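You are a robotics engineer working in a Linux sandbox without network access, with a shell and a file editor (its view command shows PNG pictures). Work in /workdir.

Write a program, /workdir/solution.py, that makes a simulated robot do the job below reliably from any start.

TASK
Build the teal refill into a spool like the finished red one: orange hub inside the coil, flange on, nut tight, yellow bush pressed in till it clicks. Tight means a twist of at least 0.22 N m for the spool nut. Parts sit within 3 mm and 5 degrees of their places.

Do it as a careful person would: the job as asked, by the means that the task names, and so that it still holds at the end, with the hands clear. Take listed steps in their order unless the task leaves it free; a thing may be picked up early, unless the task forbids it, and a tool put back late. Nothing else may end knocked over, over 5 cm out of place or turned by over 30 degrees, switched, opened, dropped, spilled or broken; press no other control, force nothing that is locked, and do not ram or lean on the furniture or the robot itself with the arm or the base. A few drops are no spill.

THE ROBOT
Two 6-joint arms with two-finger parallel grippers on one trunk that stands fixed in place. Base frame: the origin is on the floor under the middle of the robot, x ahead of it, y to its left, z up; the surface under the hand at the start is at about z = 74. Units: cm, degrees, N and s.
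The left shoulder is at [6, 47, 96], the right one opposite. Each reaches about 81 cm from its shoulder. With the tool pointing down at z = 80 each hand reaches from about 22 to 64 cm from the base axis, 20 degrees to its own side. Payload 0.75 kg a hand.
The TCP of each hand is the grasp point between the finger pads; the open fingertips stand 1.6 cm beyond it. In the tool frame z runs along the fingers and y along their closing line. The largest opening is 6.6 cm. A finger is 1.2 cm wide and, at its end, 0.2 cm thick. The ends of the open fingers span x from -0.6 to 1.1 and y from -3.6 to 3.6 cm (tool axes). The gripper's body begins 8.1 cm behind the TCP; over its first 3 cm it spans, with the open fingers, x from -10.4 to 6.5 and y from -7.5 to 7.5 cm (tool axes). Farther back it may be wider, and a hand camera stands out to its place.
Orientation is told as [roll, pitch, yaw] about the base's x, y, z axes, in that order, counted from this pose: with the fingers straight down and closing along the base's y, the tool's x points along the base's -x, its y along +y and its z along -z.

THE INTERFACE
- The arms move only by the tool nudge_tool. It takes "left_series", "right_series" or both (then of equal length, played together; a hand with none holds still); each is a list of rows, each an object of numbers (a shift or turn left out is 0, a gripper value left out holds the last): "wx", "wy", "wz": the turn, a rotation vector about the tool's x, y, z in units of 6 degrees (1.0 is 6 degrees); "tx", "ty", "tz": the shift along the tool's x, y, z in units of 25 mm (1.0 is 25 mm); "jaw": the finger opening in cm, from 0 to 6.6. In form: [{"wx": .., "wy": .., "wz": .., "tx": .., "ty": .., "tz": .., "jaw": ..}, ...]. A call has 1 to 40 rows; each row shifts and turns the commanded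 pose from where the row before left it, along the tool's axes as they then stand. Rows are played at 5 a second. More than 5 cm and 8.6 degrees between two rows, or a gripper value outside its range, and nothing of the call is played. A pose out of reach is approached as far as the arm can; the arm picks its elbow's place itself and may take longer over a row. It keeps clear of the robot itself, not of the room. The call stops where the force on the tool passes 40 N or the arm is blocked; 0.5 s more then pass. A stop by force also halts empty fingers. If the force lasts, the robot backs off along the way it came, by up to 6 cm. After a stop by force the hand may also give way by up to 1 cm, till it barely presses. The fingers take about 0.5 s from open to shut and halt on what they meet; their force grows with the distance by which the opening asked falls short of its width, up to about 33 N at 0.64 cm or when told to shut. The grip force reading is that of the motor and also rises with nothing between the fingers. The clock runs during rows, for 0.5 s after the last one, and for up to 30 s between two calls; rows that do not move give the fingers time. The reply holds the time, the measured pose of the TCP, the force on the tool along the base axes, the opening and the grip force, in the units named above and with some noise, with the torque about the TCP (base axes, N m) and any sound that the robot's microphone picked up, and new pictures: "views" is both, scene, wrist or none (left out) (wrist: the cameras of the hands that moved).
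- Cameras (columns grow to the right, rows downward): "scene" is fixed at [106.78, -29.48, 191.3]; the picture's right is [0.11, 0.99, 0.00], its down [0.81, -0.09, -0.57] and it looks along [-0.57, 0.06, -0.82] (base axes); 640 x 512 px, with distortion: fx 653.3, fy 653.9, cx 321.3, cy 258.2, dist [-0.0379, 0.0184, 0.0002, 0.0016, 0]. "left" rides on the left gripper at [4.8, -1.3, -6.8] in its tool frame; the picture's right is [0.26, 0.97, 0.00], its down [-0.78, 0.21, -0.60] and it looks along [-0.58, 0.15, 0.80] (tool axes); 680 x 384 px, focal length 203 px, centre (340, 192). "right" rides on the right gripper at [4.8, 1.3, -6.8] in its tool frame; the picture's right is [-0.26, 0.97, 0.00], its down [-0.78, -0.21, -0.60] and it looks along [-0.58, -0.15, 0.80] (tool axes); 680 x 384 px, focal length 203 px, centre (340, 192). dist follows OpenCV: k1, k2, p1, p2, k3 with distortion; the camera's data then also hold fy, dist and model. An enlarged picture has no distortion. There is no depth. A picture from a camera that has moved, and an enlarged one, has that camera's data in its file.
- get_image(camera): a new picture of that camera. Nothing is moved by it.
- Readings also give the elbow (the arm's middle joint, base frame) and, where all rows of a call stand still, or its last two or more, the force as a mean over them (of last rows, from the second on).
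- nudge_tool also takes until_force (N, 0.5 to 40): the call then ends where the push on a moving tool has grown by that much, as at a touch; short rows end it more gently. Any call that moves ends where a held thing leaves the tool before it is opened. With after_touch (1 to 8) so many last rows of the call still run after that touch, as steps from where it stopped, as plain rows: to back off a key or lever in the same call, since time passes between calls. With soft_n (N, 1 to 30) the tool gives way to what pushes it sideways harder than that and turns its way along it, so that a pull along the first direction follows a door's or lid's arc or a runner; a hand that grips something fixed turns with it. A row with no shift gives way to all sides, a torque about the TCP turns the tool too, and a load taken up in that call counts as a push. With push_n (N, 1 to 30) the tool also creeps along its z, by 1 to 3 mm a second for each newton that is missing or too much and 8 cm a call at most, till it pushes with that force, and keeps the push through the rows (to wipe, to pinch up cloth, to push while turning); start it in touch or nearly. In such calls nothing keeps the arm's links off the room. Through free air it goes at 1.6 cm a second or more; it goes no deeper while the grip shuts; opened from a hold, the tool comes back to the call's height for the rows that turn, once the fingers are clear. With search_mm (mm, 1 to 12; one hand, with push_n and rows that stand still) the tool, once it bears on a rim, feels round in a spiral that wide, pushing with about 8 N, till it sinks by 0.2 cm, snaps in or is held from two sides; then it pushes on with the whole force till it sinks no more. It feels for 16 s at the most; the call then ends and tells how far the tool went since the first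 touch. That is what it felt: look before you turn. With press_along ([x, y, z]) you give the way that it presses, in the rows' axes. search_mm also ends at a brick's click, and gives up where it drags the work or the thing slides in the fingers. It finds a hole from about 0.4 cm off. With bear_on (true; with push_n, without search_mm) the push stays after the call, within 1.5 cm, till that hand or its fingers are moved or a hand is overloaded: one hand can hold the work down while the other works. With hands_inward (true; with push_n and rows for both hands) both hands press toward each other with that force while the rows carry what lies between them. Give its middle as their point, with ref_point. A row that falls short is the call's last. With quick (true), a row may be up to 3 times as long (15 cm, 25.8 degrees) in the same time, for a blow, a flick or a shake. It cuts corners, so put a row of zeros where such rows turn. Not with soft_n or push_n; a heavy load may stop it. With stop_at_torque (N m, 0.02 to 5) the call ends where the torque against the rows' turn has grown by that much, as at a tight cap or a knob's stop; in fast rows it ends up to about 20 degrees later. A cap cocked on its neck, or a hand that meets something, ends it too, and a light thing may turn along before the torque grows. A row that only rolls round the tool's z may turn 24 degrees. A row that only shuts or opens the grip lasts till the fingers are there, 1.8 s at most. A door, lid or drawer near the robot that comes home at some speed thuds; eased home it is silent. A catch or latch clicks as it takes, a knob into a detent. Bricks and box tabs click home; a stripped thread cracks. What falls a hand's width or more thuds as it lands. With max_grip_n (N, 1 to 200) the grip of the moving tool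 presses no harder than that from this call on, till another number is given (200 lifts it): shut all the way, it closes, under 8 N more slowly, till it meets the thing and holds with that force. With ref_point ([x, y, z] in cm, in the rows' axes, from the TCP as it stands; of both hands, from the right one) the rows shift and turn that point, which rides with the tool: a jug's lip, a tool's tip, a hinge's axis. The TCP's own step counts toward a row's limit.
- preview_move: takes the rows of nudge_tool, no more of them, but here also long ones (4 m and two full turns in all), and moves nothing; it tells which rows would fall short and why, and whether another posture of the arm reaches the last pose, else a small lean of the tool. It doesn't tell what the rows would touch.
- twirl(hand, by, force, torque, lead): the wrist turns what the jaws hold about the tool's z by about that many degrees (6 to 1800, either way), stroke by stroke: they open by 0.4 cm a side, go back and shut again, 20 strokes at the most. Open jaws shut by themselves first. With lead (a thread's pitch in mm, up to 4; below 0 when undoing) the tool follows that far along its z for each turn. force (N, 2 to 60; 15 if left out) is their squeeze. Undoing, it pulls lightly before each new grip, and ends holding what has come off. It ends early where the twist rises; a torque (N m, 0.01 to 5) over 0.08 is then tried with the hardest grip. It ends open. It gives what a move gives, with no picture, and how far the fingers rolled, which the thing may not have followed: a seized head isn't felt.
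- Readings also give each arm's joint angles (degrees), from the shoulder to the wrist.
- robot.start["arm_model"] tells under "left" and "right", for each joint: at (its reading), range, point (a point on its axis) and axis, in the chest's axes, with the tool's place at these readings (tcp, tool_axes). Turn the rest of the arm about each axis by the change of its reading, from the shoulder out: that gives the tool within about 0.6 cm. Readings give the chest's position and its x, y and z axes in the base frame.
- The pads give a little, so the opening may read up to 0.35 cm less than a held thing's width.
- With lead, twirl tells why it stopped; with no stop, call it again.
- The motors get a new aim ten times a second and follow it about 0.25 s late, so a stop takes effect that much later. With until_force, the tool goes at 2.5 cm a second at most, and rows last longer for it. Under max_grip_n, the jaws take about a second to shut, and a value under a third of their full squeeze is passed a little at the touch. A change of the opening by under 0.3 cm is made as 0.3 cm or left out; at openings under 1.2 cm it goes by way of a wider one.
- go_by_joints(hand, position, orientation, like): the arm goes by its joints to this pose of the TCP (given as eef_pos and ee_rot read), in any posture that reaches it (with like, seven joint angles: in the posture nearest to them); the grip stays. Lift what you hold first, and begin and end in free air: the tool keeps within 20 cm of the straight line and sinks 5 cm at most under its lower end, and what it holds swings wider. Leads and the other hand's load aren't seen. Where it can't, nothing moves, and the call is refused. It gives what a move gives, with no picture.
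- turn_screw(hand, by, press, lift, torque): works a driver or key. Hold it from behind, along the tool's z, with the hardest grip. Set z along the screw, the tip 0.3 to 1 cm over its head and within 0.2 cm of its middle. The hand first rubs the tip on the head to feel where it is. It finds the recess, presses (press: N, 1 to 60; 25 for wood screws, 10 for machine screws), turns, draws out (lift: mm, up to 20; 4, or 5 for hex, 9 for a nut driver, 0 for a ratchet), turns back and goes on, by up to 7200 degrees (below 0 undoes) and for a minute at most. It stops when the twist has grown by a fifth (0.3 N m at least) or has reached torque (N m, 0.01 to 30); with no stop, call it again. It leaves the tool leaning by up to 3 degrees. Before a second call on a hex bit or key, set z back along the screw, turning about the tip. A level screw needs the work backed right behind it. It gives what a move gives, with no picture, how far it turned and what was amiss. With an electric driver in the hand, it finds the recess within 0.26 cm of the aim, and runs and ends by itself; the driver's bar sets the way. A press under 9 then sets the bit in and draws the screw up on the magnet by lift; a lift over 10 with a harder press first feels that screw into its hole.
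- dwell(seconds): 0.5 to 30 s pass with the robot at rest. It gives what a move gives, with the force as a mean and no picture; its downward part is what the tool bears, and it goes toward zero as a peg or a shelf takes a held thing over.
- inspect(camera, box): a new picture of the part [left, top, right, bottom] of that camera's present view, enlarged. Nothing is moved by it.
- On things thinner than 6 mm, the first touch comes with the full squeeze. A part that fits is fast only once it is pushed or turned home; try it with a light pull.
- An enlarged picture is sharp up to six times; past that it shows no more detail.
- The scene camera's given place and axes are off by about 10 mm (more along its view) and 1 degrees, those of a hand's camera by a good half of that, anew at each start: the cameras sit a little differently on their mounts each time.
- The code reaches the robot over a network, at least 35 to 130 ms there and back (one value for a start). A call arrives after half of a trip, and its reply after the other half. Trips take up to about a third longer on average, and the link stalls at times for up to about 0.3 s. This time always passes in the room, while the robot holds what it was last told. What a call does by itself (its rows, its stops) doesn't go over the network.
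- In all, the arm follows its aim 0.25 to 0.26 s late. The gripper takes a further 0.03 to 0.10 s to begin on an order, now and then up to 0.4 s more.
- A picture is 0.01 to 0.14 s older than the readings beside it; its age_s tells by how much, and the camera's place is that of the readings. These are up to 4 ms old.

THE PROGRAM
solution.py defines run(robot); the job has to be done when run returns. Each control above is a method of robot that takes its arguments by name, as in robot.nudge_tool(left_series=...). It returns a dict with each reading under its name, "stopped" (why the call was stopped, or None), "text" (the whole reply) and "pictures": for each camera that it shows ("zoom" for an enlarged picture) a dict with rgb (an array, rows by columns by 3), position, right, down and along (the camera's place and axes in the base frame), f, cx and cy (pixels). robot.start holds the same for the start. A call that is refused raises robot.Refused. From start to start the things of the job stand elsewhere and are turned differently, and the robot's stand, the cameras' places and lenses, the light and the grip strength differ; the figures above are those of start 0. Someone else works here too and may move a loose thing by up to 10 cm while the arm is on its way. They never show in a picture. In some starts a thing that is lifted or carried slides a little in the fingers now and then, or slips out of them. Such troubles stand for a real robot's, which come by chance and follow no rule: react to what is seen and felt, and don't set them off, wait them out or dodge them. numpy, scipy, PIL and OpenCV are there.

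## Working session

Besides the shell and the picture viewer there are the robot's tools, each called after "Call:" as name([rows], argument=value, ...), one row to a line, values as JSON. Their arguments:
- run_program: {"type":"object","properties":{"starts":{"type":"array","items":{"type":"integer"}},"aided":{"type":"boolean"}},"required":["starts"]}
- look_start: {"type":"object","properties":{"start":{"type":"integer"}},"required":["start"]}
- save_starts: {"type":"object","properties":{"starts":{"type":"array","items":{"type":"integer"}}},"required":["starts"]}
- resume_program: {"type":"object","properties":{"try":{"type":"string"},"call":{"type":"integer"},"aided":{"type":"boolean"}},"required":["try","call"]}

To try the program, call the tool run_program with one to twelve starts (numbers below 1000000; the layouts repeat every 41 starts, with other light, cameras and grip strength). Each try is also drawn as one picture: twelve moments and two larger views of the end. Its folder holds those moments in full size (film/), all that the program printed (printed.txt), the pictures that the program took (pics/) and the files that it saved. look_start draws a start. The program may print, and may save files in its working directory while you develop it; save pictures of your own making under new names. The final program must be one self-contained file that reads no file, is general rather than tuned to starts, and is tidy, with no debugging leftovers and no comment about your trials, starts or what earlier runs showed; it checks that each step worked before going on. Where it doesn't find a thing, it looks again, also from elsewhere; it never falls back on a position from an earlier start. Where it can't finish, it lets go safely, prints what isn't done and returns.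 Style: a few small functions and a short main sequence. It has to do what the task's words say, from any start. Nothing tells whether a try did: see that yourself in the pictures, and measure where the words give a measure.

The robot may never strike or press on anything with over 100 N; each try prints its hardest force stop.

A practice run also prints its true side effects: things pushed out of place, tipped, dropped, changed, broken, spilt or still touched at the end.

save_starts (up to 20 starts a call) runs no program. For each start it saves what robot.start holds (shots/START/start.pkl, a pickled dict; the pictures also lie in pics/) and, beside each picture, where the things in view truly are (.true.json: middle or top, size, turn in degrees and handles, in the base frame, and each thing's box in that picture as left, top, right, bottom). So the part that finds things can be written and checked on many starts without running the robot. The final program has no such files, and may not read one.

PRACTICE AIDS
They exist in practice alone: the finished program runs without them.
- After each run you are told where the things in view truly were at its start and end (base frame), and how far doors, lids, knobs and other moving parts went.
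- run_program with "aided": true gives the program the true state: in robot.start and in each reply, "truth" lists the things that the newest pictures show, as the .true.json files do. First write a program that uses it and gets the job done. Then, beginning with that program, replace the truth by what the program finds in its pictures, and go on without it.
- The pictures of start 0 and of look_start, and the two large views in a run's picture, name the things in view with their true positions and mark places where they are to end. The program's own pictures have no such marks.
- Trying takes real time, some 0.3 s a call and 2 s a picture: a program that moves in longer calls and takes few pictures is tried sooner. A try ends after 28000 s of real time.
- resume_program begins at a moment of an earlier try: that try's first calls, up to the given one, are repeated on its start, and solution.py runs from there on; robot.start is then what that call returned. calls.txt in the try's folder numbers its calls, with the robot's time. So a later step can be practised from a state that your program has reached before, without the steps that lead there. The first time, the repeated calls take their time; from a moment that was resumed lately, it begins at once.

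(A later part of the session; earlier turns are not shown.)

View /workdir/dev/m0.png

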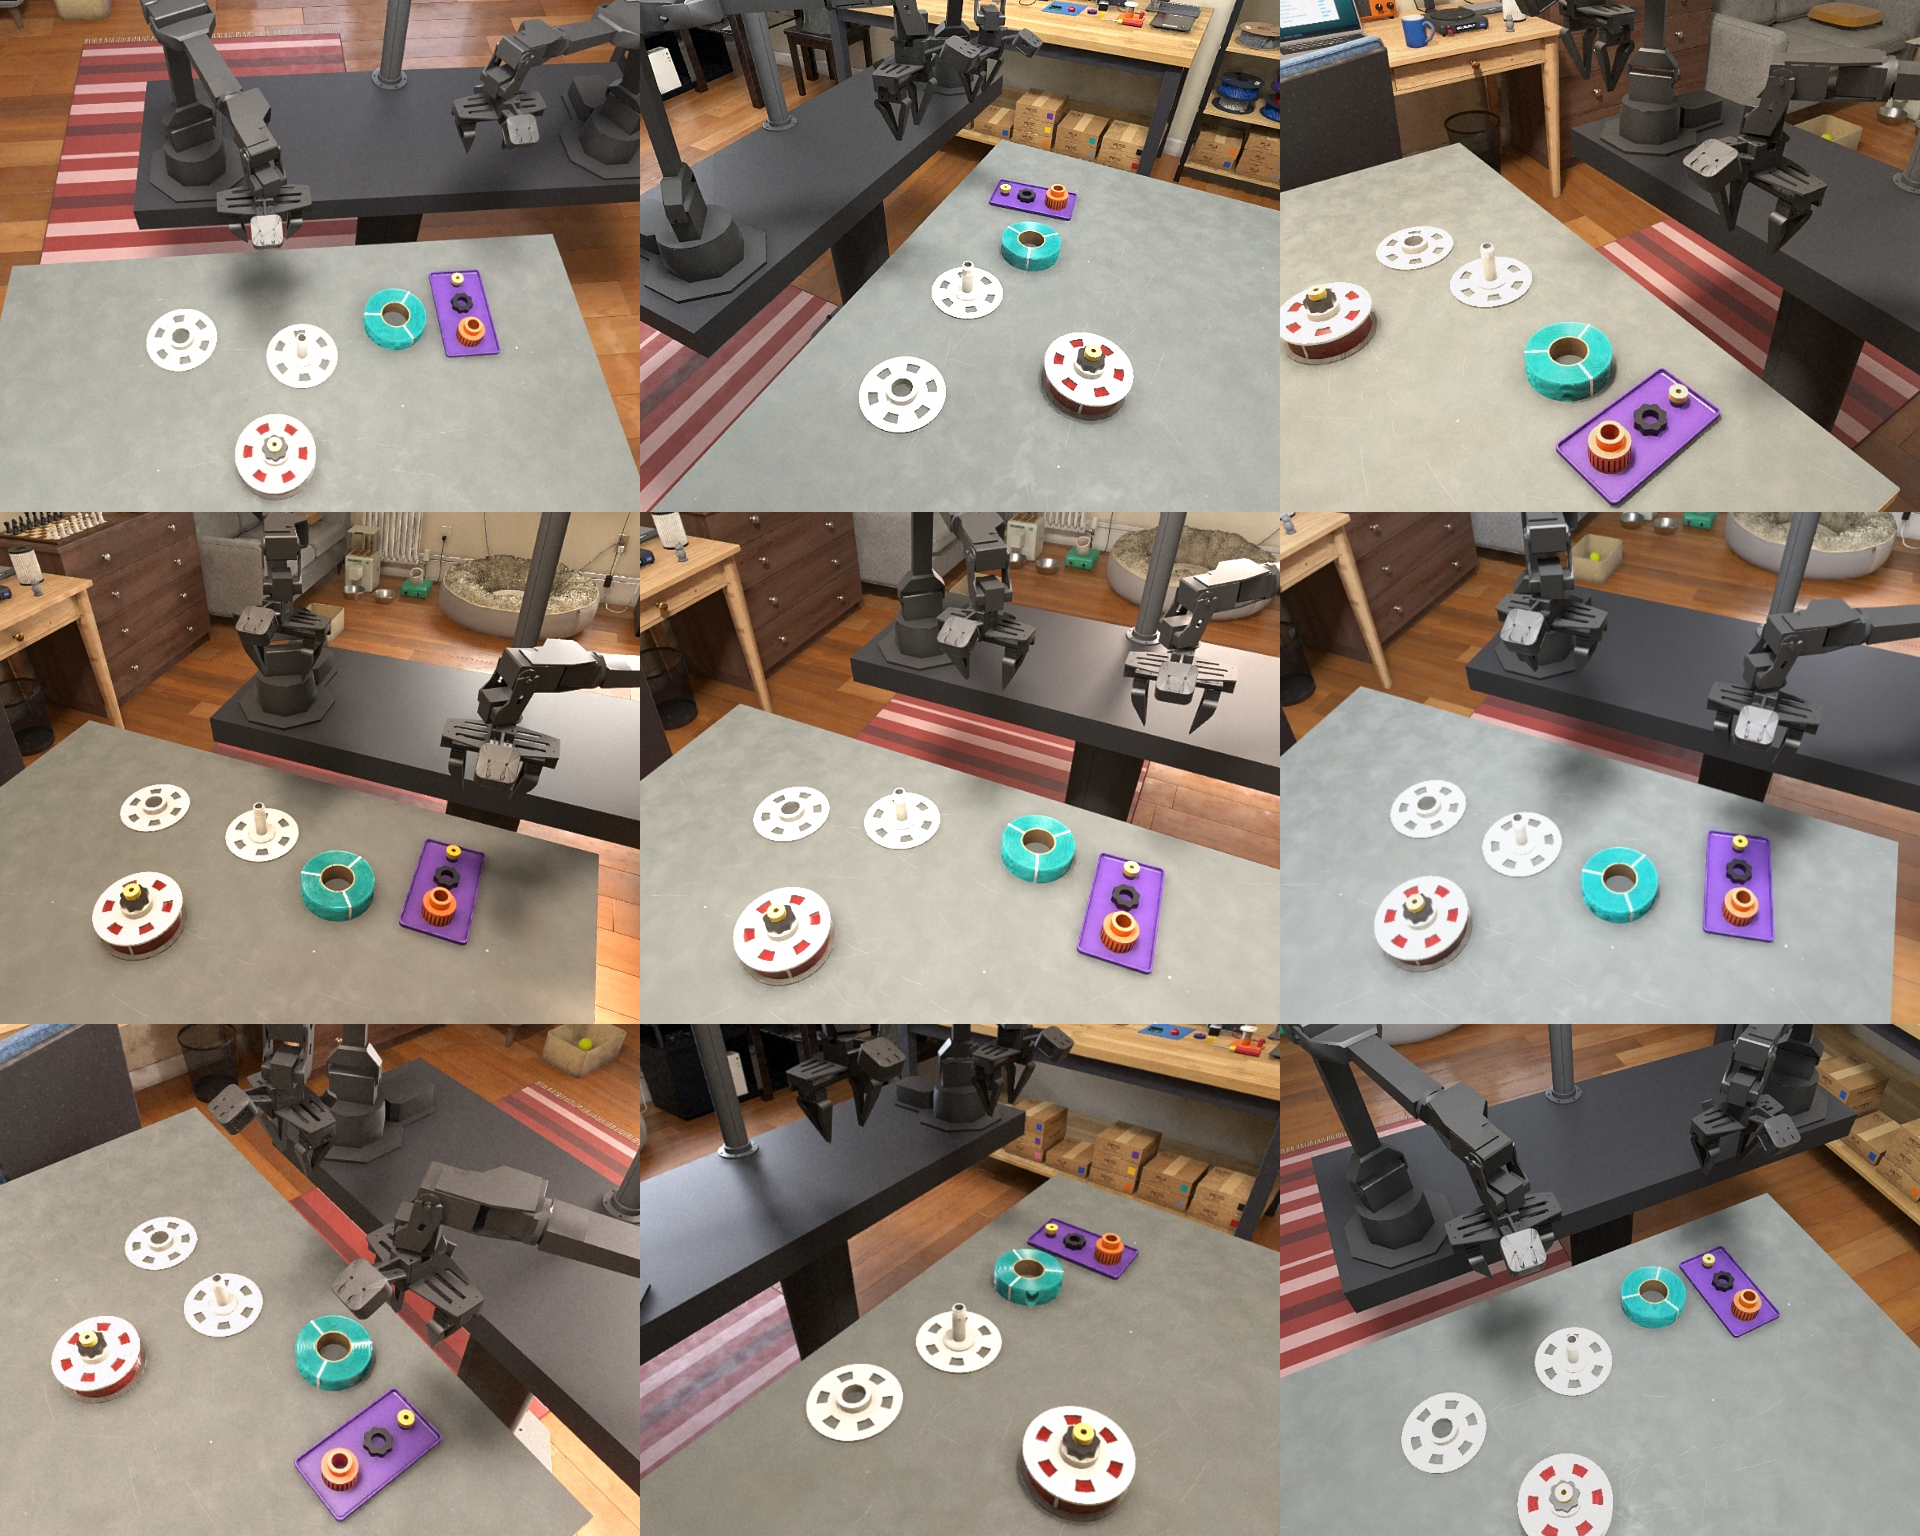

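View /workdir/dev/m1.png

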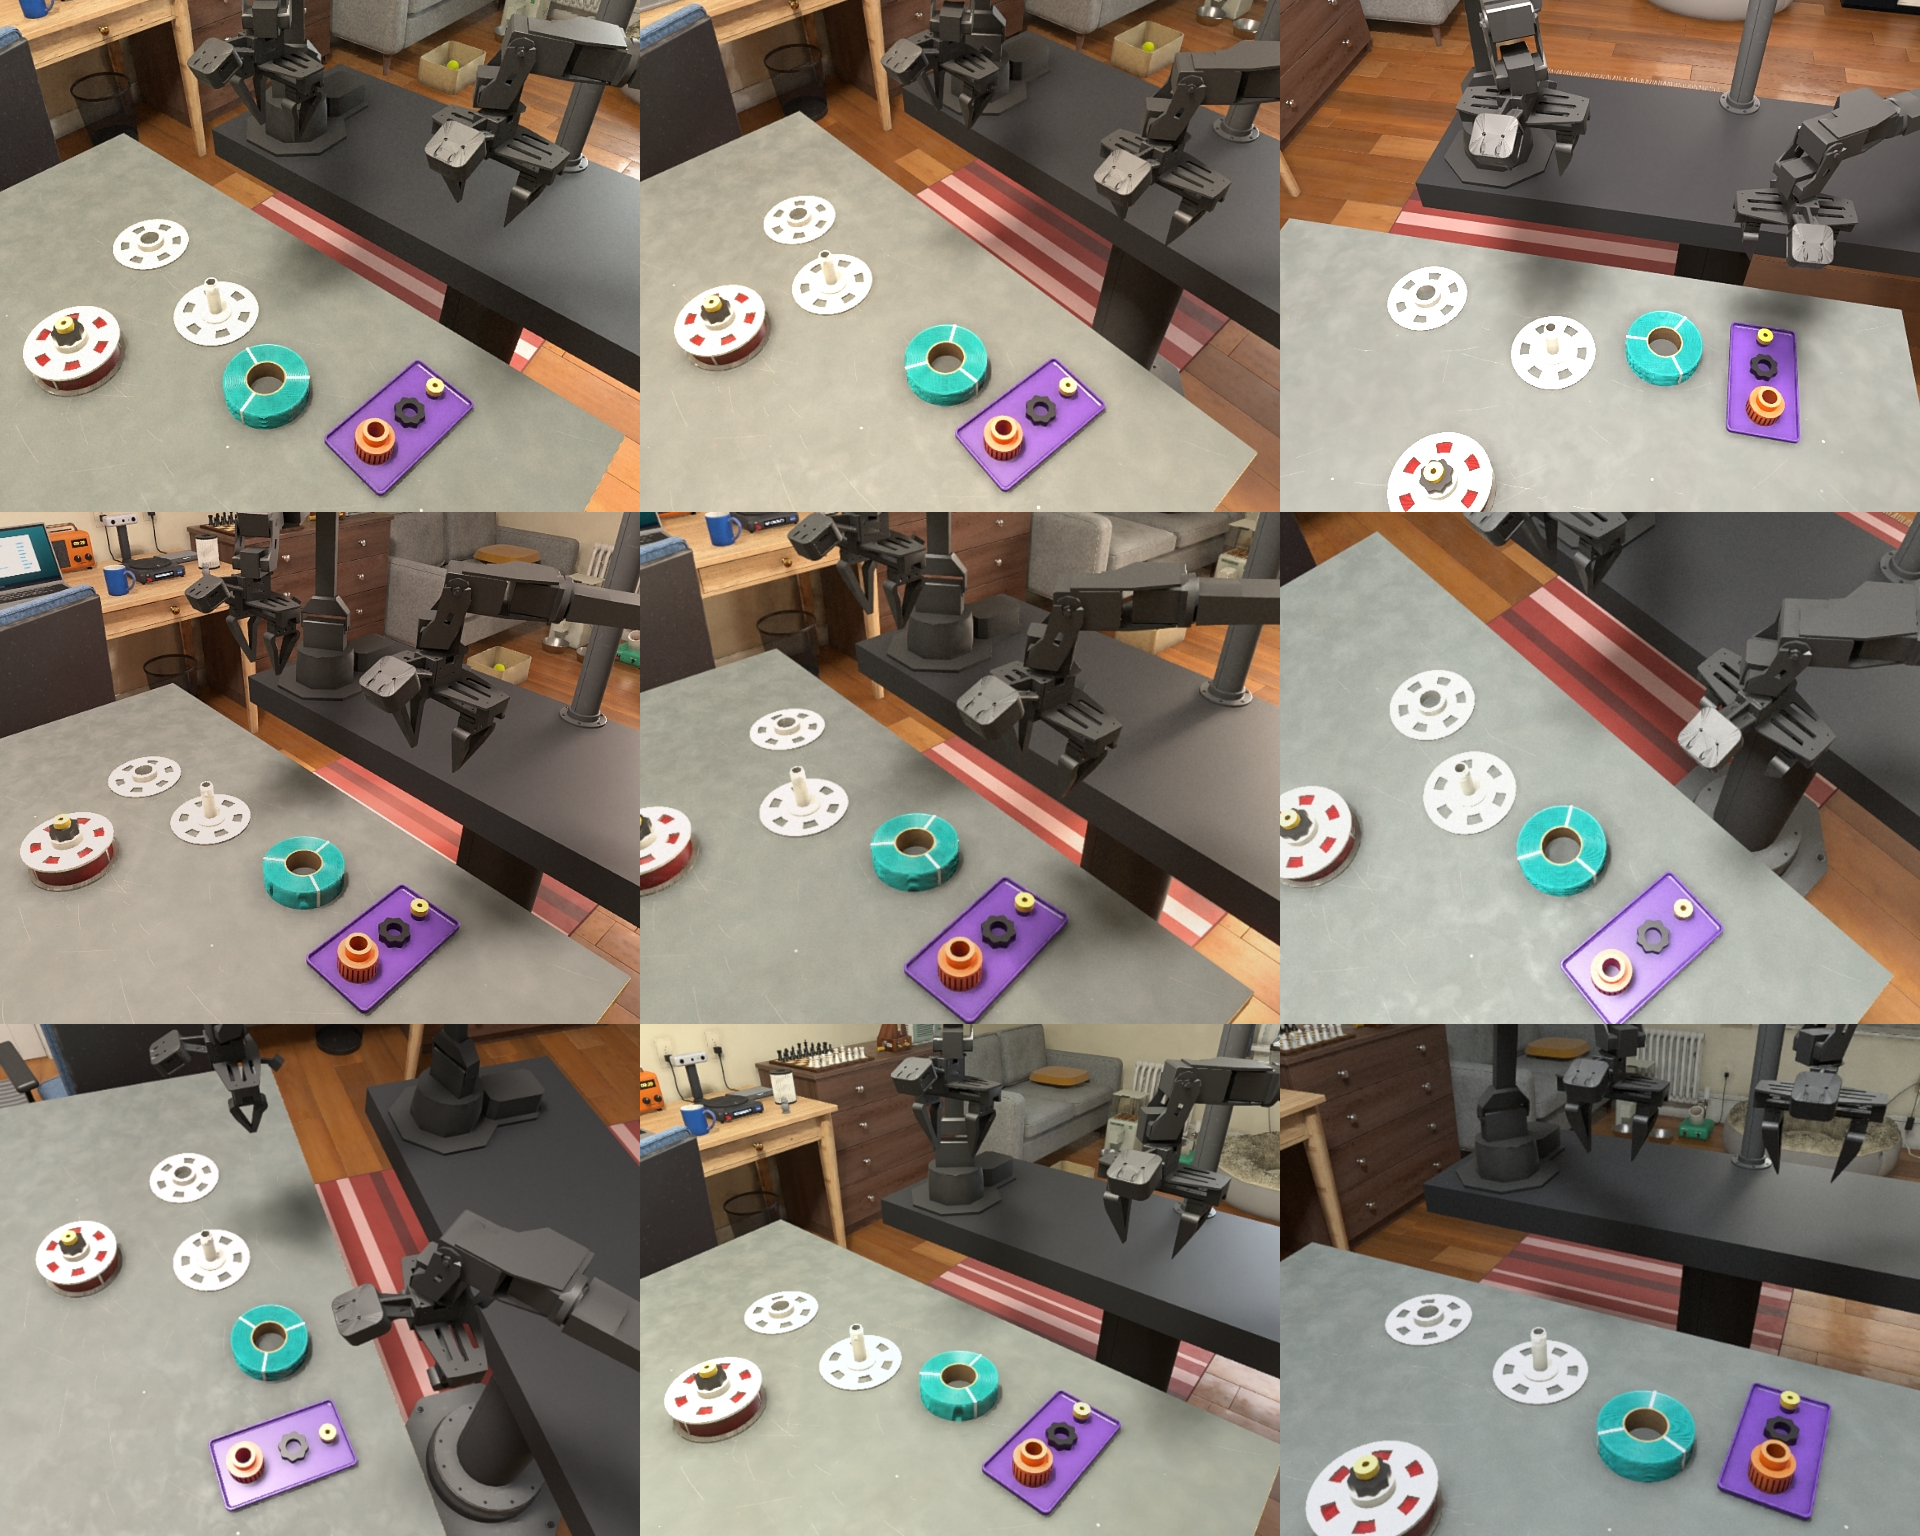

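```bash
cd /workdir && python3 -c "
import json,pickle,numpy as np
for s in range(20):
    t={}
    for c in ['scene','left','right']:
        for th in json.load(open(f'shots/{s}/pics/000_{c}.true.json'))['things']: t[th['name']]=th
    d=pickle.load(open(f'shots/{s}/start.pkl','rb'))
    print(s,' '.join('%s(%.0f,%.0f)'%(k.split()[-1][:5],*v['centre'][:2]) for k,v in t.items()), d['left_eef_pos'],d['right_eef_pos'], d['arm_model']['left']['point'][1])
"
cat > solution.py <<'EOF'
import numpy as np, cv2
def run(robot):
    tr = robot.start["truth"]
    print(type(tr), tr)
    things = tr["scene"] if isinstance(tr, dict) and "scene" in tr else tr
    if isinstance(things, dict): things = things["things"]
    p = robot.start["pictures"]["scene"]
    for t in things:
        c = np.array(t["centre"]) - p["position"]
        z = c @ p["along"]
        u, v = p["cx"] + p["f"]*(c@p["right"])/z, p["cy"] + p["f"]*(c@p["down"])/z
        r = max(t["size"][:2])*0.62*p["f"]/z + 14
        try:
            o = robot.inspect(camera="scene", box=[max(0,int(u-r)), max(0,int(v-r)), min(640,int(u+r)), min(512,int(v+r))])
            print(t["name"], o["text"], {k:(v if k!='rgb' else v.shape) for k,v in o["pictures"]["zoom"].items()})
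        except robot.Refused as e:
            print("refused", e)
EOF
```

```text
0 half(49,-27) coil(43,-8) hub(48,7) flang(44,-50) nut(40,7) bush(35,7) tray(42,7) spool(70,-33) [27.83, 7.75, 108.29] [39.32, -32.4, 100.98] [6.0, 47.0, 0.0]
1 half(48,-24) coil(54,-7) hub(53,12) flang(48,-49) nut(46,11) bush(41,11) tray(48,12) [34.5, 7.12, 100.71] [35.07, -22.57, 106.45] [6.0, 47.0, 0.0]
2 half(54,-32) coil(54,-8) hub(58,8) flang(60,-50) nut(51,7) bush(46,6) tray(53,7) [34.74, 5.54, 96.55] [36.05, -26.4, 108.31] [6.0, 47.0, 0.0]
3 half(37,-38) coil(44,-20) hub(42,-2) flang(39,-62) nut(35,-3) bush(30,-3) tray(37,-3) [35.15, 0.18, 96.43] [28.53, -35.14, 105.42] [6.0, 47.0, 0.0]
4 half(50,-29) coil(47,-4) hub(58,13) flang(57,-49) nut(51,12) bush(45,12) tray(52,12) [33.65, 10.51, 98.78] [37.27, -18.72, 100.5] [6.0, 47.0, 0.0]
5 half(49,-31) coil(51,-11) hub(48,8) flang(49,-51) nut(41,6) bush(36,5) tray(43,7) spool(70,-37) [35.04, 3.48, 96.51] [37.63, -27.46, 105.37] [6.0, 47.0, 0.0]
6 half(47,-30) coil(38,-10) hub(48,7) flang(50,-51) nut(41,6) bush(36,6) tray(43,6) [34.94, 4.34, 99.02] [32.62, -26.09, 103.48] [6.0, 47.0, 0.0]
7 half(50,-8) coil(51,11) hub(59,27) flang(46,-28) nut(52,27) bush(46,27) tray(53,27) [36.21, 20.67, 102.26] [27.76, -7.88, 104.74] [6.0, 47.0, 0.0]
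8 half(43,-27) coil(38,-8) hub(48,7) flang(46,-52) nut(41,7) bush(36,7) tray(43,7) spool(66,-39) [34.66, 6.3, 101.06] [38.34, -33.58, 99.96] [6.0, 47.0, 0.0]
9 half(46,-28) coil(51,-11) hub(48,6) flang(43,-50) nut(41,7) bush(36,8) tray(43,7) [28.34, 5.34, 104.08] [34.36, -23.79, 106.44] [6.0, 47.0, 0.0]
10 half(59,-29) coil(56,-2) hub(58,12) flang(54,-48) nut(51,12) bush(45,13) tray(53,12) [33.22, 11.94, 100.13] [35.26, -22.28, 101.98] [6.0, 47.0, 0.0]
11 half(43,-28) coil(40,-10) hub(48,7) flang(37,-52) nut(40,7) bush(35,7) tray(42,7) [34.91, 4.35, 96.54] [36.83, -29.56, 108.62] [6.0, 47.0, 0.0]
12 half(46,-32) coil(44,-10) hub(49,7) flang(49,-52) nut(42,7) bush(36,7) tray(43,7) spool(69,-38) [34.89, 4.91, 100.55] [35.59, -29.02, 102.25] [6.0, 47.0, 0.0]
13 half(47,-32) coil(40,-11) hub(48,7) flang(38,-54) nut(41,6) bush(35,6) tray(42,7) [34.63, 6.36, 96.57] [33.01, -25.57, 105.63] [6.0, 47.0, 0.0]
14 half(56,-23) coil(53,-6) hub(60,11) flang(50,-40) nut(52,12) bush(47,12) tray(54,11) [34.41, 7.55, 96.47] [35.74, -21.57, 106.1] [6.0, 47.0, 0.0]
15 half(56,-32) coil(50,-11) hub(58,7) flang(58,-54) nut(50,7) bush(45,6) tray(52,7) spool(79,-37) [33.88, 9.66, 100.86] [46.18, -35.67, 102.81] [6.0, 47.0, 0.0]
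16 half(53,-30) coil(48,-12) hub(54,6) flang(53,-53) nut(47,6) bush(42,6) tray(49,6) [34.19, 8.67, 102.42] [33.73, -24.71, 108.39] [6.0, 47.0, 0.0]
17 half(50,-18) coil(58,1) hub(57,17) flang(46,-40) nut(50,17) bush(45,18) tray(52,17) [32.8, 12.92, 104.78] [32.66, -13.36, 103.45] [6.0, 47.0, 0.0]
18 half(51,-33) coil(52,-15) hub(54,2) flang(43,-54) nut(46,1) bush(41,1) tray(48,2) spool(71,-42) [28.29, 5.67, 105.37] [39.54, -39.28, 99.78] [6.0, 47.0, 0.0]
19 half(46,-20) coil(50,-2) hub(52,16) flang(53,-41) nut(45,16) bush(40,15) tray(47,16) [38.74, 15.43, 96.65] [36.1, -20.96, 104.0] [6.0, 47.0, 0.0]
```

Call:
run_program(starts=[12], aided=true)

```text
start 12: the program ran to its end; ended at 1 s after 8 calls; force stops 0; side effects: none; picture: runs/002_start12/film.png
truly, at the start (base frame, cm): empty spool half middle [46.4, -32.2, 77.8], turned -72.0 degrees; teal refill coil middle [43.6, -9.9, 75.8], turned -50.0 degrees; orange hub middle [48.8, 7.2, 76.7], turned -88.0 degrees; top flange middle [49.1, -52.2, 74.9], turned 75.0 degrees; spool nut middle [41.5, 7.0, 75.1], turned -88.0 degrees; yellow bush middle [36.1, 6.8, 75.5], turned -88.0 degrees; purple parts tray middle [43.3, 7.0, 74.7], turned -88.0 degrees; finished red spool middle [68.9, -37.9, 78.3], turned -109.0 degrees
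truly, at the end (base frame, cm): empty spool half middle [46.4, -32.2, 77.8], turned -72.0 degrees; teal refill coil middle [43.6, -9.9, 75.8], turned -50.0 degrees; orange hub middle [48.8, 7.2, 76.7], turned -88.0 degrees; top flange middle [49.1, -52.2, 74.9], turned 75.0 degrees; spool nut middle [41.5, 7.0, 75.1], turned -88.0 degrees; yellow bush middle [36.1, 6.8, 75.5], turned -88.0 degrees; purple parts tray middle [43.3, 7.0, 74.7], turned -88.0 degrees; finished red spool middle [68.9, -37.9, 78.3], turned -109.0 degrees
 cy of its own {'position': array([ 84.2 ,  38.92, 136.55]), 'right': array([-0.7358,  0.6772,  0.    ]), 'down': array([ 0.3818,  0.4149, -0.8259]), 'along': array([-0.5592, -0.6077, -0.5638]), 'f': 2219.8, 'cx': 787.2, 'cy': 152.7, 'age_s': 0.049, 'rgb': (512, 640, 3)}
teal refill coil 4.02 times; it has an f, cx and cy of its own {'position': array([ 84.2 ,  38.92, 136.55]), 'right': array([-0.7358,  0.6772,  0.    ]), 'down': array([ 0.3818,  0.4149, -0.8259]), 'along': array([-0.5592, -0.6077, -0.5638]), 'f': 2239.9, 'cx': 404.1, 'cy': -115.9, 'age_s': 0.019, 'rgb': (512, 640, 3)}
orange hub 6.50 times; it has an f, cx and cy of its own {'position': array([ 84.2 ,  38.92, 136.55]), 'right': array([-0.7358,  0.6772,  0.    ]), 'down': array([ 0.3818,  0.4149, -0.8259]), 'along': array([-0.5592, -0.6077, -0.5638]), 'f': 3625.2, 'cx': 97.4, 'cy': -877.6, 'age_s': 0.022, 'rgb': (512, 640, 3)}
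top flange 4.38 times; it has an f, cx and cy of its own {'position': array([ 84.2 ,  38.92, 136.55]), 'right': array([-0.7358,  0.6772,  0.    ]), 'down': array([ 0.3818,  0.4149, -0.8259]), 'along': array([-0.5592, -0.6077, -0.5638]), 'f': 2442.4, 'cx': 1126.2, 'cy': 265.7, 'age_s': 0.026, 'rgb': (512, 640, 3)}
spool nut 7.36 times; it has an f, cx and cy of its own {'position': array([ 84.2 ,  38.92, 136.55]), 'right': array([-0.7358,  0.6772,  0.    ]), 'down': array([ 0.3818,  0.4149, -0.8259]), 'along': array([-0.5592, -0.6077, -0.5638]), 'f': 4102.6, 'cx': -194.3, 'cy': -860.1, 'age_s': 0.029, 'rgb': (512, 640, 3)}
yellow bush 10.17 times; it has an f, cx and cy of its own {'position': array([ 84.2 ,  38.92, 136.55]), 'right': array([-0.7358,  0.6772,  0.    ]), 'down': array([ 0.3818,  0.4149, -0.8259]), 'along': array([-0.5592, -0.6077, -0.5638]), 'f': 5669.6, 'cx': -634.8, 'cy': -1056.0, 'age_s': 0.032, 'rgb': (512, 640, 3)}
purple parts tray 2.57 times; it has an f, cx and cy of its own {'position': array([ 84.2 ,  38.92, 136.55]), 'right': array([-0.7358,  0.6772,  0.    ]), 'down': array([ 0.3818,  0.4149, -0.8259]), 'along': array([-0.5592, -0.6077, -0.5638]), 'f': 1435.0, 'cx': 162.9, 'cy': -146.3, 'age_s': 0.026, 'rgb': (512, 640, 3)}
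finished red spool 3.69 times; it has an f, cx and cy of its own {'position': array([ 84.2 ,  38.92, 136.55]), 'right': array([-0.7358,  0.6772,  0.    ]), 'down': array([ 0.3818,  0.4149, -0.8259]), 'along': array([-0.5592, -0.6077, -0.5638]), 'f': 2056.2, 'cx': 1217.5, 'cy': 12.1, 'age_s': 0.029, 'rgb': (512, 640, 3)}
```

```bash
cd /workdir && ls runs/002_start12 runs/002_start12/pics; head -c 600 runs/002_start12/printed.txt; cat runs/002_start12/calls.txt; python3 -c "
import cv2,glob,numpy as np
f=sorted(glob.glob('runs/002_start12/pics/*zoom*.png'))
print(f)
ims=[cv2.imread(x) for x in f]
ims=[ims[i] for i in [0,1,2,3,4,5,7,6]]+[ims[0]*0]
cv2.imwrite('dev/z.png',np.vstack([np.hstack(ims[i*3:i*3+3]) for i in range(3)]))
"
```

```text
runs/002_start12:
calls.txt
film
film.png
pics
printed.txt
solution.py

runs/002_start12/pics:
000_left.json
000_left.png
000_right.json
000_right.png
000_scene.json
000_scene.png
001_zoom.json
001_zoom.png
002_zoom.json
002_zoom.png
003_zoom.json
003_zoom.png
004_zoom.json
004_zoom.png
005_zoom.json
005_zoom.png
006_zoom.json
006_zoom.png
007_zoom.json
007_zoom.png
008_zoom.json
008_zoom.png
<class 'list'> [{'name': 'empty spool half', 'centre': [46.4, -32.2, 77.8], 'size': [14.0, 14.0, 7.6], 'yaw': -72.0, 'tilt': 0, 'foot_top_z': [74.0, 81.6]}, {'name': 'teal refill coil', 'centre': [43.6, -9.9, 75.8], 'size': [12.4, 12.4, 3.6], 'yaw': -50.0, 'tilt': 0, 'foot_top_z': [74.0, 77.6]}, {'name': 'orange hub', 'centre': [48.8, 7.2, 76.7], 'size': [5.2, 5.2, 4.6], 'yaw': -88.0, 'tilt': 0, 'foot_top_z': [74.4, 79.0]}, {'name': 'top flange', 'centre': [49.1, -52.2, 74.9], 'size': [14.0, 14.0, 1.7], 'yaw': 75.0, 'tilt': 0, 'foot_top_z': [74.0, 75.7]}, {'name': 'spool nut', 'centre': [41.5,1 0.1 s inspect
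2 0.1 s inspect
3 0.2 s inspect
4 0.3 s inspect
5 0.3 s inspect
6 0.4 s inspect
7 0.5 s inspect
8 0.5 s inspect
['runs/002_start12/pics/001_zoom.png', 'runs/002_start12/pics/002_zoom.png', 'runs/002_start12/pics/003_zoom.png', 'runs/002_start12/pics/004_zoom.png', 'runs/002_start12/pics/005_zoom.png', 'runs/002_start12/pics/006_zoom.png', 'runs/002_start12/pics/007_zoom.png', 'runs/002_start12/pics/008_zoom.png']
```

View /workdir/dev/z.png

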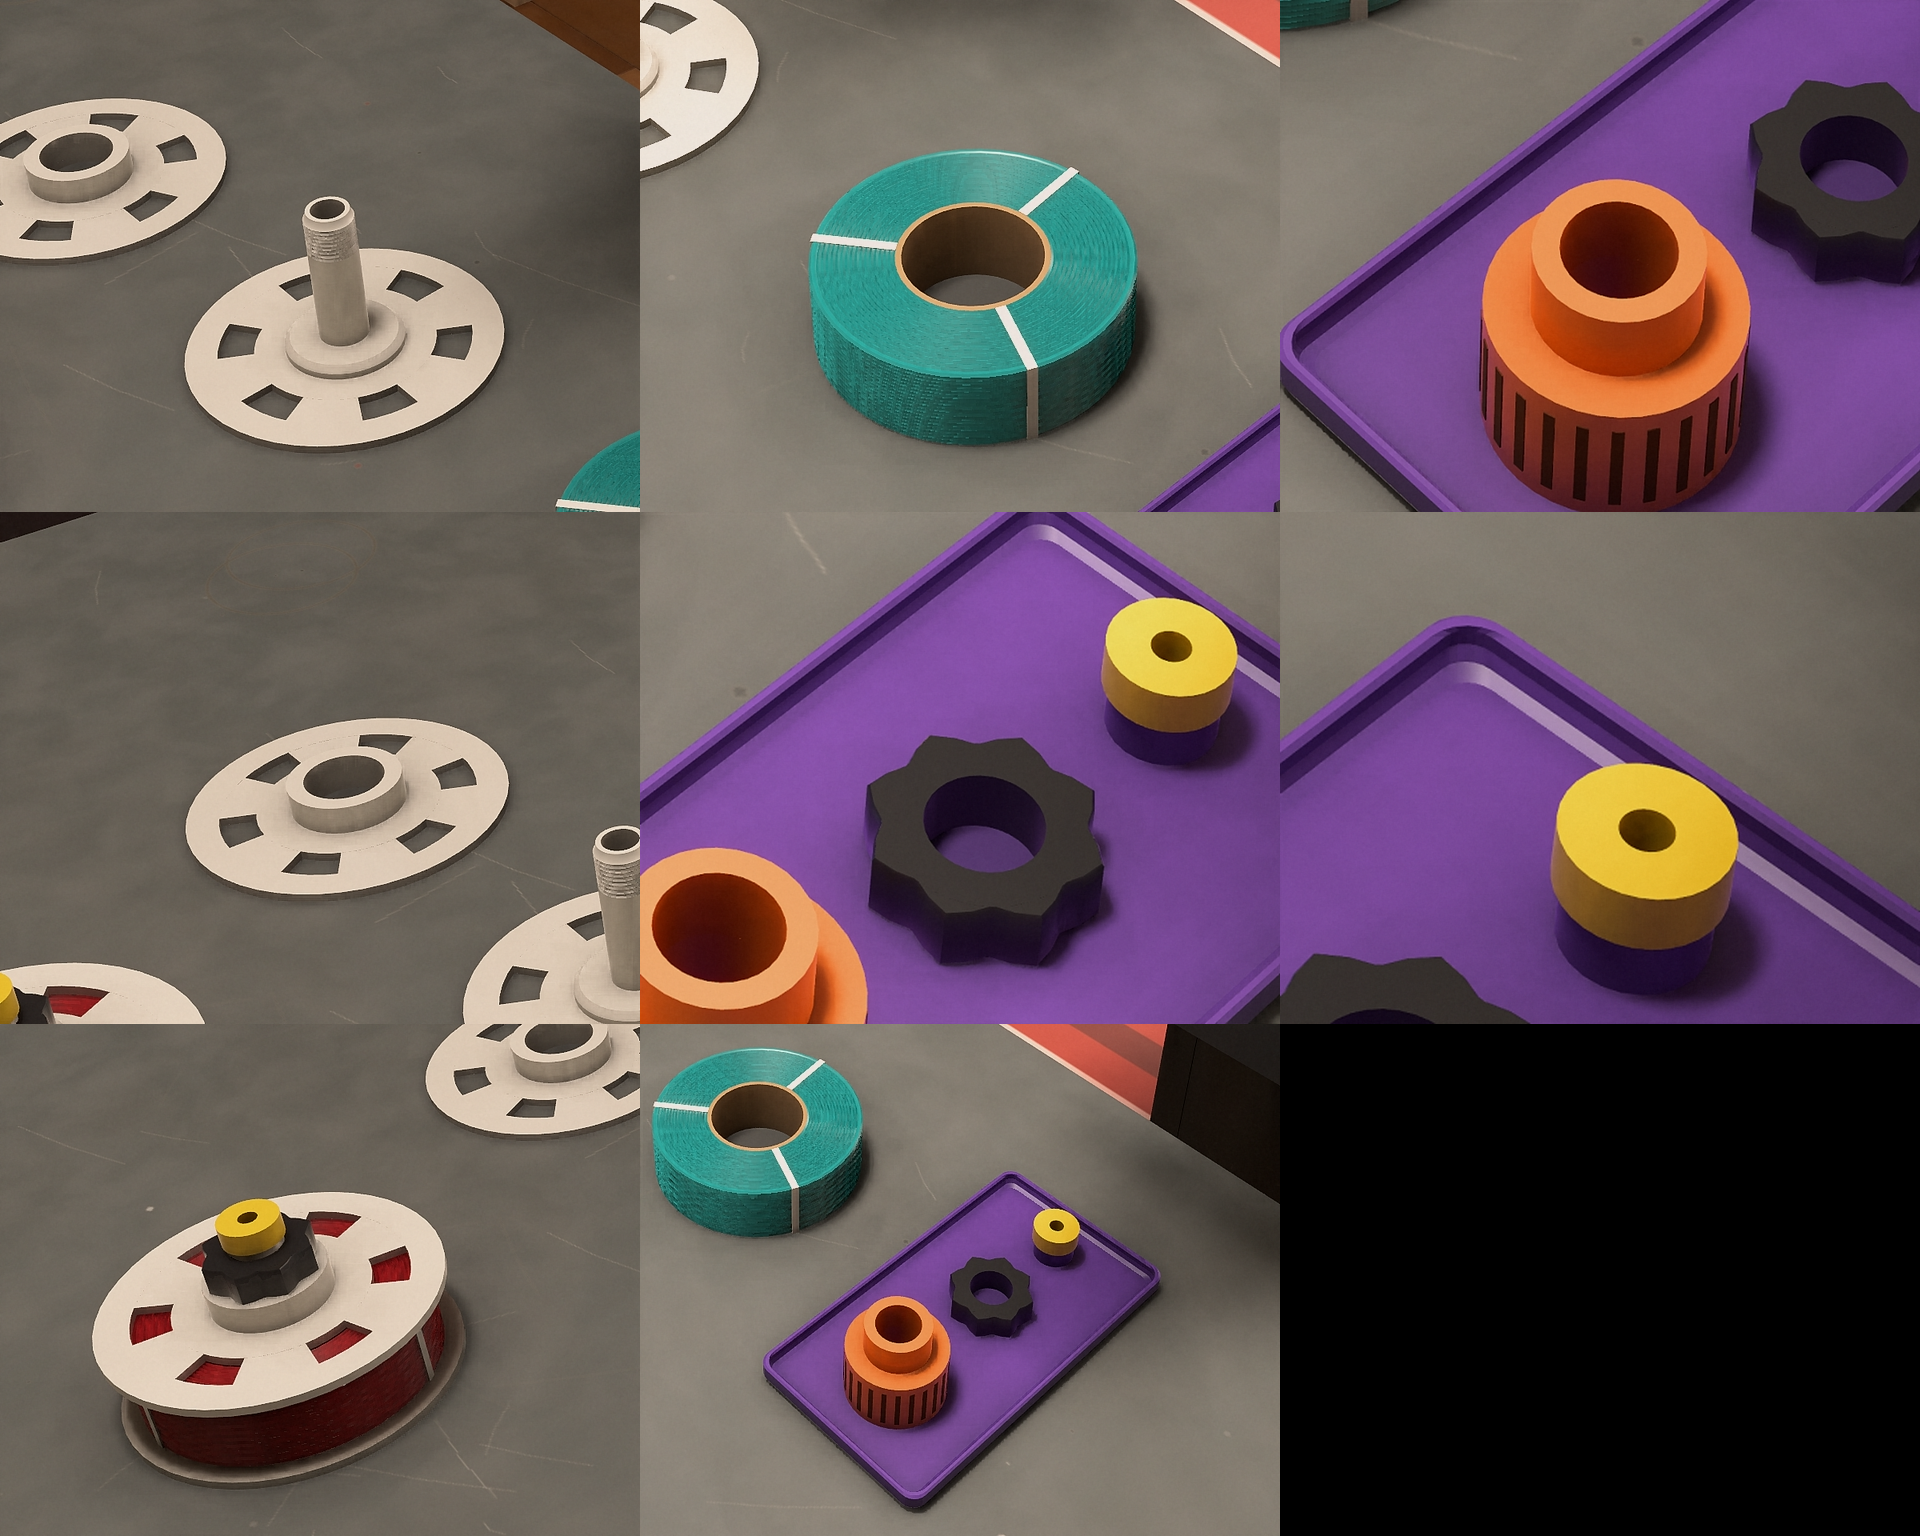

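```bash
cd /workdir && cat > dev/base0.py <<'EOF'
import numpy as np, cv2, pickle
from scipy.spatial.transform import Rotation as Rot
DOWN = np.diag([-1.0, 1.0, -1.0])
def pose(o, side):
    return np.array(o[side + "_eef_pos"], float), Rot.from_euler("xyz", o[side + "_ee_rot"], degrees=True).as_matrix() @ DOWN
def rows_between(p0, R0, p1, R1, step=3.0, turn=7.0, n=None):
    rv = Rot.from_matrix(R0.T @ R1).as_rotvec()
    if n is None:
        n = max(1, int(np.ceil(max(np.linalg.norm(p1 - p0) / step, np.degrees(np.linalg.norm(rv)) / turn))))
    rows = []
    for i in range(n):
        R = R0 @ Rot.from_rotvec(rv * i / n).as_matrix()
        t = R.T @ (p1 - p0) / n / 2.5
        w = np.degrees(rv) / n / 6
        rows.append(dict(tx=t[0], ty=t[1], tz=t[2], wx=w[0], wy=w[1], wz=w[2]))
    return [{k: float(v) for k, v in r.items()} for r in rows]
def tool(yaw, lean=0.0):
    return Rot.from_euler("z", yaw, degrees=True).as_matrix() @ Rot.from_euler("y", -lean, degrees=True).as_matrix() @ DOWN
def brief(o, s):
    return "t%.1f p%s r%s F%s T%s gap %s gf %s q%s stop=%s" % (o["clock"], o[s+"_eef_pos"], o[s+"_ee_rot"], o[s+"_ft_force"], o[s+"_ft_torque"], o[s+"_finger_gap"], o[s+"_finger_force"], o[s+"_joint angles"], o["stopped"])
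class Dev:
    def __init__(s, robot):
        s.r = robot; s.o = robot.start; s.log = []
    def nudge(s, side, rows, tag="", **kw):
        s.o = s.r.nudge_tool(**{side + "_series": rows}, **kw)
        print(tag, brief(s.o, side))
        s.log.append((tag, {k: v for k, v in s.o.items() if k != "pictures"}))
        return s.o
    def go(s, side, p, R, tag="", step=3.0, **kw):
        p0, R0 = pose(s.o, side)
        return s.nudge(side, rows_between(p0, R0, np.array(p, float), R, step), tag or "go%s" % np.round(p, 2), **kw)
    def rel(s, side, d, tag="", step=3.0, extra=(), **kw):
        p0, R0 = pose(s.o, side)
        return s.nudge(side, rows_between(p0, R0, p0 + np.array(d, float), R0, step) + list(extra), tag or "rel%s" % np.round(d, 2), **kw)
    def save(s):
        pickle.dump(s.log, open("log.pkl", "wb"))
def truth(o):
    return {t["name"].split()[-1]: t for t in o.get("truth", [])}
EOF
cat dev/base0.py > solution.py; cat >> solution.py <<'EOF'
def run(robot):
    d = Dev(robot); T = truth(robot.start)
    h = np.array(T["half"]["centre"])
    yaw = np.degrees(np.arctan2(h[1] + 47, h[0] - 6))
    tgt = [h[0], h[1], 92]
    o = d.go("right", tgt, tool(yaw), views="wrist")
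    print(o["text"]); print(o.keys())
    d.nudge("right", [{}], "zero"); d.nudge("right", [{}], "zero"); d.nudge("right", [{}]*5, "zero5")
    for k in range(3): d.go("right", tgt, tool(yaw))
    for ax in range(3):
        for sg in (1, -1):
            for k in range(5):
                v = np.zeros(3); v[ax] = 0.15*sg
                d.rel("right", v)
    d.go("right", [h[0], h[1], 88], tool(yaw), views="wrist")
    print(robot.preview_move(right_series=[{"tx": -8.0}])["text"])
    d.save()
EOF
```

```text
(no output)
```

Call:
run_program(starts=[12], aided=true)

```text
start 12: the program ran to its end; ended at 31 s after 39 calls; force stops 0; side effects: none; picture: runs/003_start12/film.png
truly, at the start (base frame, cm): empty spool half middle [46.4, -32.2, 77.8], turned -72.0 degrees; teal refill coil middle [43.6, -9.9, 75.8], turned -50.0 degrees; orange hub middle [48.8, 7.2, 76.7], turned -88.0 degrees; top flange middle [49.1, -52.2, 74.9], turned 75.0 degrees; spool nut middle [41.5, 7.0, 75.1], turned -88.0 degrees; yellow bush middle [36.1, 6.8, 75.5], turned -88.0 degrees; purple parts tray middle [43.3, 7.0, 74.7], turned -88.0 degrees; finished red spool middle [68.9, -37.9, 78.3], turned -109.0 degrees
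truly, at the end (base frame, cm): empty spool half middle [46.4, -32.2, 77.8], turned -72.0 degrees; teal refill coil middle [43.6, -9.9, 75.8], turned -50.0 degrees; orange hub middle [48.8, 7.2, 76.7], turned -88.0 degrees; top flange middle [49.1, -52.2, 74.9], turned 75.0 degrees; spool nut middle [41.5, 7.0, 75.1], turned -88.0 degrees; yellow bush middle [36.1, 6.8, 75.5], turned -88.0 degrees; finished red spool middle [68.9, -37.9, 78.3], turned -109.0 degrees; purple parts tray middle [43.3, 7.0, 74.7], turned -88.0 degrees
, -32.02, 91.66] r[-0.2, 0.5, 19.5] F[8.4, 4.3, 1.1] T[-0.07, 0.34, -0.04] gap 6.59 gf 0.1 q[20.4, 19.0, 0.0, 92.1, -0.2, 69.5, 0.9] stop=None
rel[ 0.   -0.15  0.  ] t22.6 p[46.54, -32.11, 91.63] r[-0.2, 0.5, 19.5] F[9.4, 4.5, 0.3] T[-0.05, 0.32, -0.03] gap 6.59 gf 0.1 q[20.3, 19.0, 0.0, 92.1, -0.2, 69.4, 0.8] stop=None
rel[0.   0.   0.15] t23.3 p[46.55, -32.14, 91.62] r[-0.2, 0.5, 19.5] F[9.7, 3.3, -1.8] T[0.1, -0.09, -0.04] gap 6.59 gf 0.0 q[20.2, 19.0, 0.0, 92.1, -0.2, 69.4, 0.8] stop=None
rel[0.   0.   0.15] t24.1 p[46.5, -32.16, 91.63] r[-0.2, 0.6, 19.5] F[4.1, 1.9, -2.3] T[0.15, -0.26, -0.01] gap 6.59 gf 0.0 q[20.2, 19.0, 0.0, 92.1, -0.2, 69.6, 0.7] stop=None
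rel[0.   0.   0.15] t24.9 p[46.4, -32.2, 91.67] r[-0.2, 0.9, 19.5] F[5.5, 2.1, -5.0] T[0.15, -0.31, -0.02] gap 6.59 gf 0.0 q[20.2, 19.0, 0.0, 92.1, -0.2, 69.9, 0.7] stop=None
rel[0.   0.   0.15] t25.6 p[46.37, -32.22, 91.68] r[-0.2, 1.1, 19.5] F[1.7, 1.1, -7.1] T[0.19, -0.3, -0.06] gap 6.59 gf 0.1 q[20.2, 19.0, 0.0, 92.1, -0.2, 70.1, 0.7] stop=None
rel[0.   0.   0.15] t26.4 p[46.35, -32.22, 91.84] r[-0.2, 1.0, 19.5] F[6.1, 2.4, -6.1] T[0.14, -0.32, -0.06] gap 6.59 gf 0.1 q[20.2, 18.7, 0.0, 92.1, -0.2, 70.2, 0.7] stop=None
rel[ 0.    0.   -0.15] t27.2 p[46.36, -32.22, 91.86] r[-0.2, 1.0, 19.5] F[3.3, 1.6, -4.7] T[0.05, -0.06, 0.0] gap 6.59 gf 0.0 q[20.2, 18.7, 0.0, 92.1, -0.2, 70.2, 0.7] stop=None
rel[ 0.    0.   -0.15] t27.9 p[46.38, -32.21, 91.88] r[-0.2, 0.9, 19.5] F[7.8, 1.8, -2.1] T[-0.1, 0.3, -0.04] gap 6.59 gf 0.0 q[20.2, 18.7, 0.0, 92.1, -0.2, 70.2, 0.7] stop=None
rel[ 0.    0.   -0.15] t28.7 p[46.42, -32.19, 91.9] r[-0.2, 0.7, 19.5] F[10.2, 2.4, 0.1] T[-0.09, 0.32, -0.03] gap 6.59 gf 0.0 q[20.2, 18.7, 0.0, 92.1, -0.3, 70.0, 0.7] stop=None
rel[ 0.    0.   -0.15] t29.5 p[46.48, -32.18, 91.85] r[-0.2, 0.4, 19.5] F[9.9, 2.6, 1.7] T[-0.08, 0.34, -0.04] gap 6.59 gf 0.1 q[20.2, 18.7, 0.0, 92.2, -0.3, 69.6, 0.7] stop=None
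rel[ 0.    0.   -0.15] t30.2 p[46.52, -32.17, 91.82] r[-0.2, 0.3, 19.5] F[8.2, 3.7, 1.8] T[-0.06, 0.33, -0.04] gap 6.59 gf 0.0 q[20.2, 18.7, 0.0, 92.3, -0.3, 69.4, 0.7] stop=None
go[ 46.4 -32.2  88. ] t31.2 p[46.55, -32.14, 88.76] r[-0.2, -0.8, 19.9] F[1.9, 1.2, 4.7] T[-0.14, 0.29, 0.0] gap 6.59 gf 0.0 q[20.2, 20.4, 0.0, 95.9, -0.3, 62.9, 0.4] stop=None
right hand would fall short: row 1 (row 1: the arm is stretched; short by 3.7 cm and 0.0 degrees; no clear posture reaches the last pose from here; it does with the tool turned by [10.0, -28.0, 0.0] degrees about the base axes)
```

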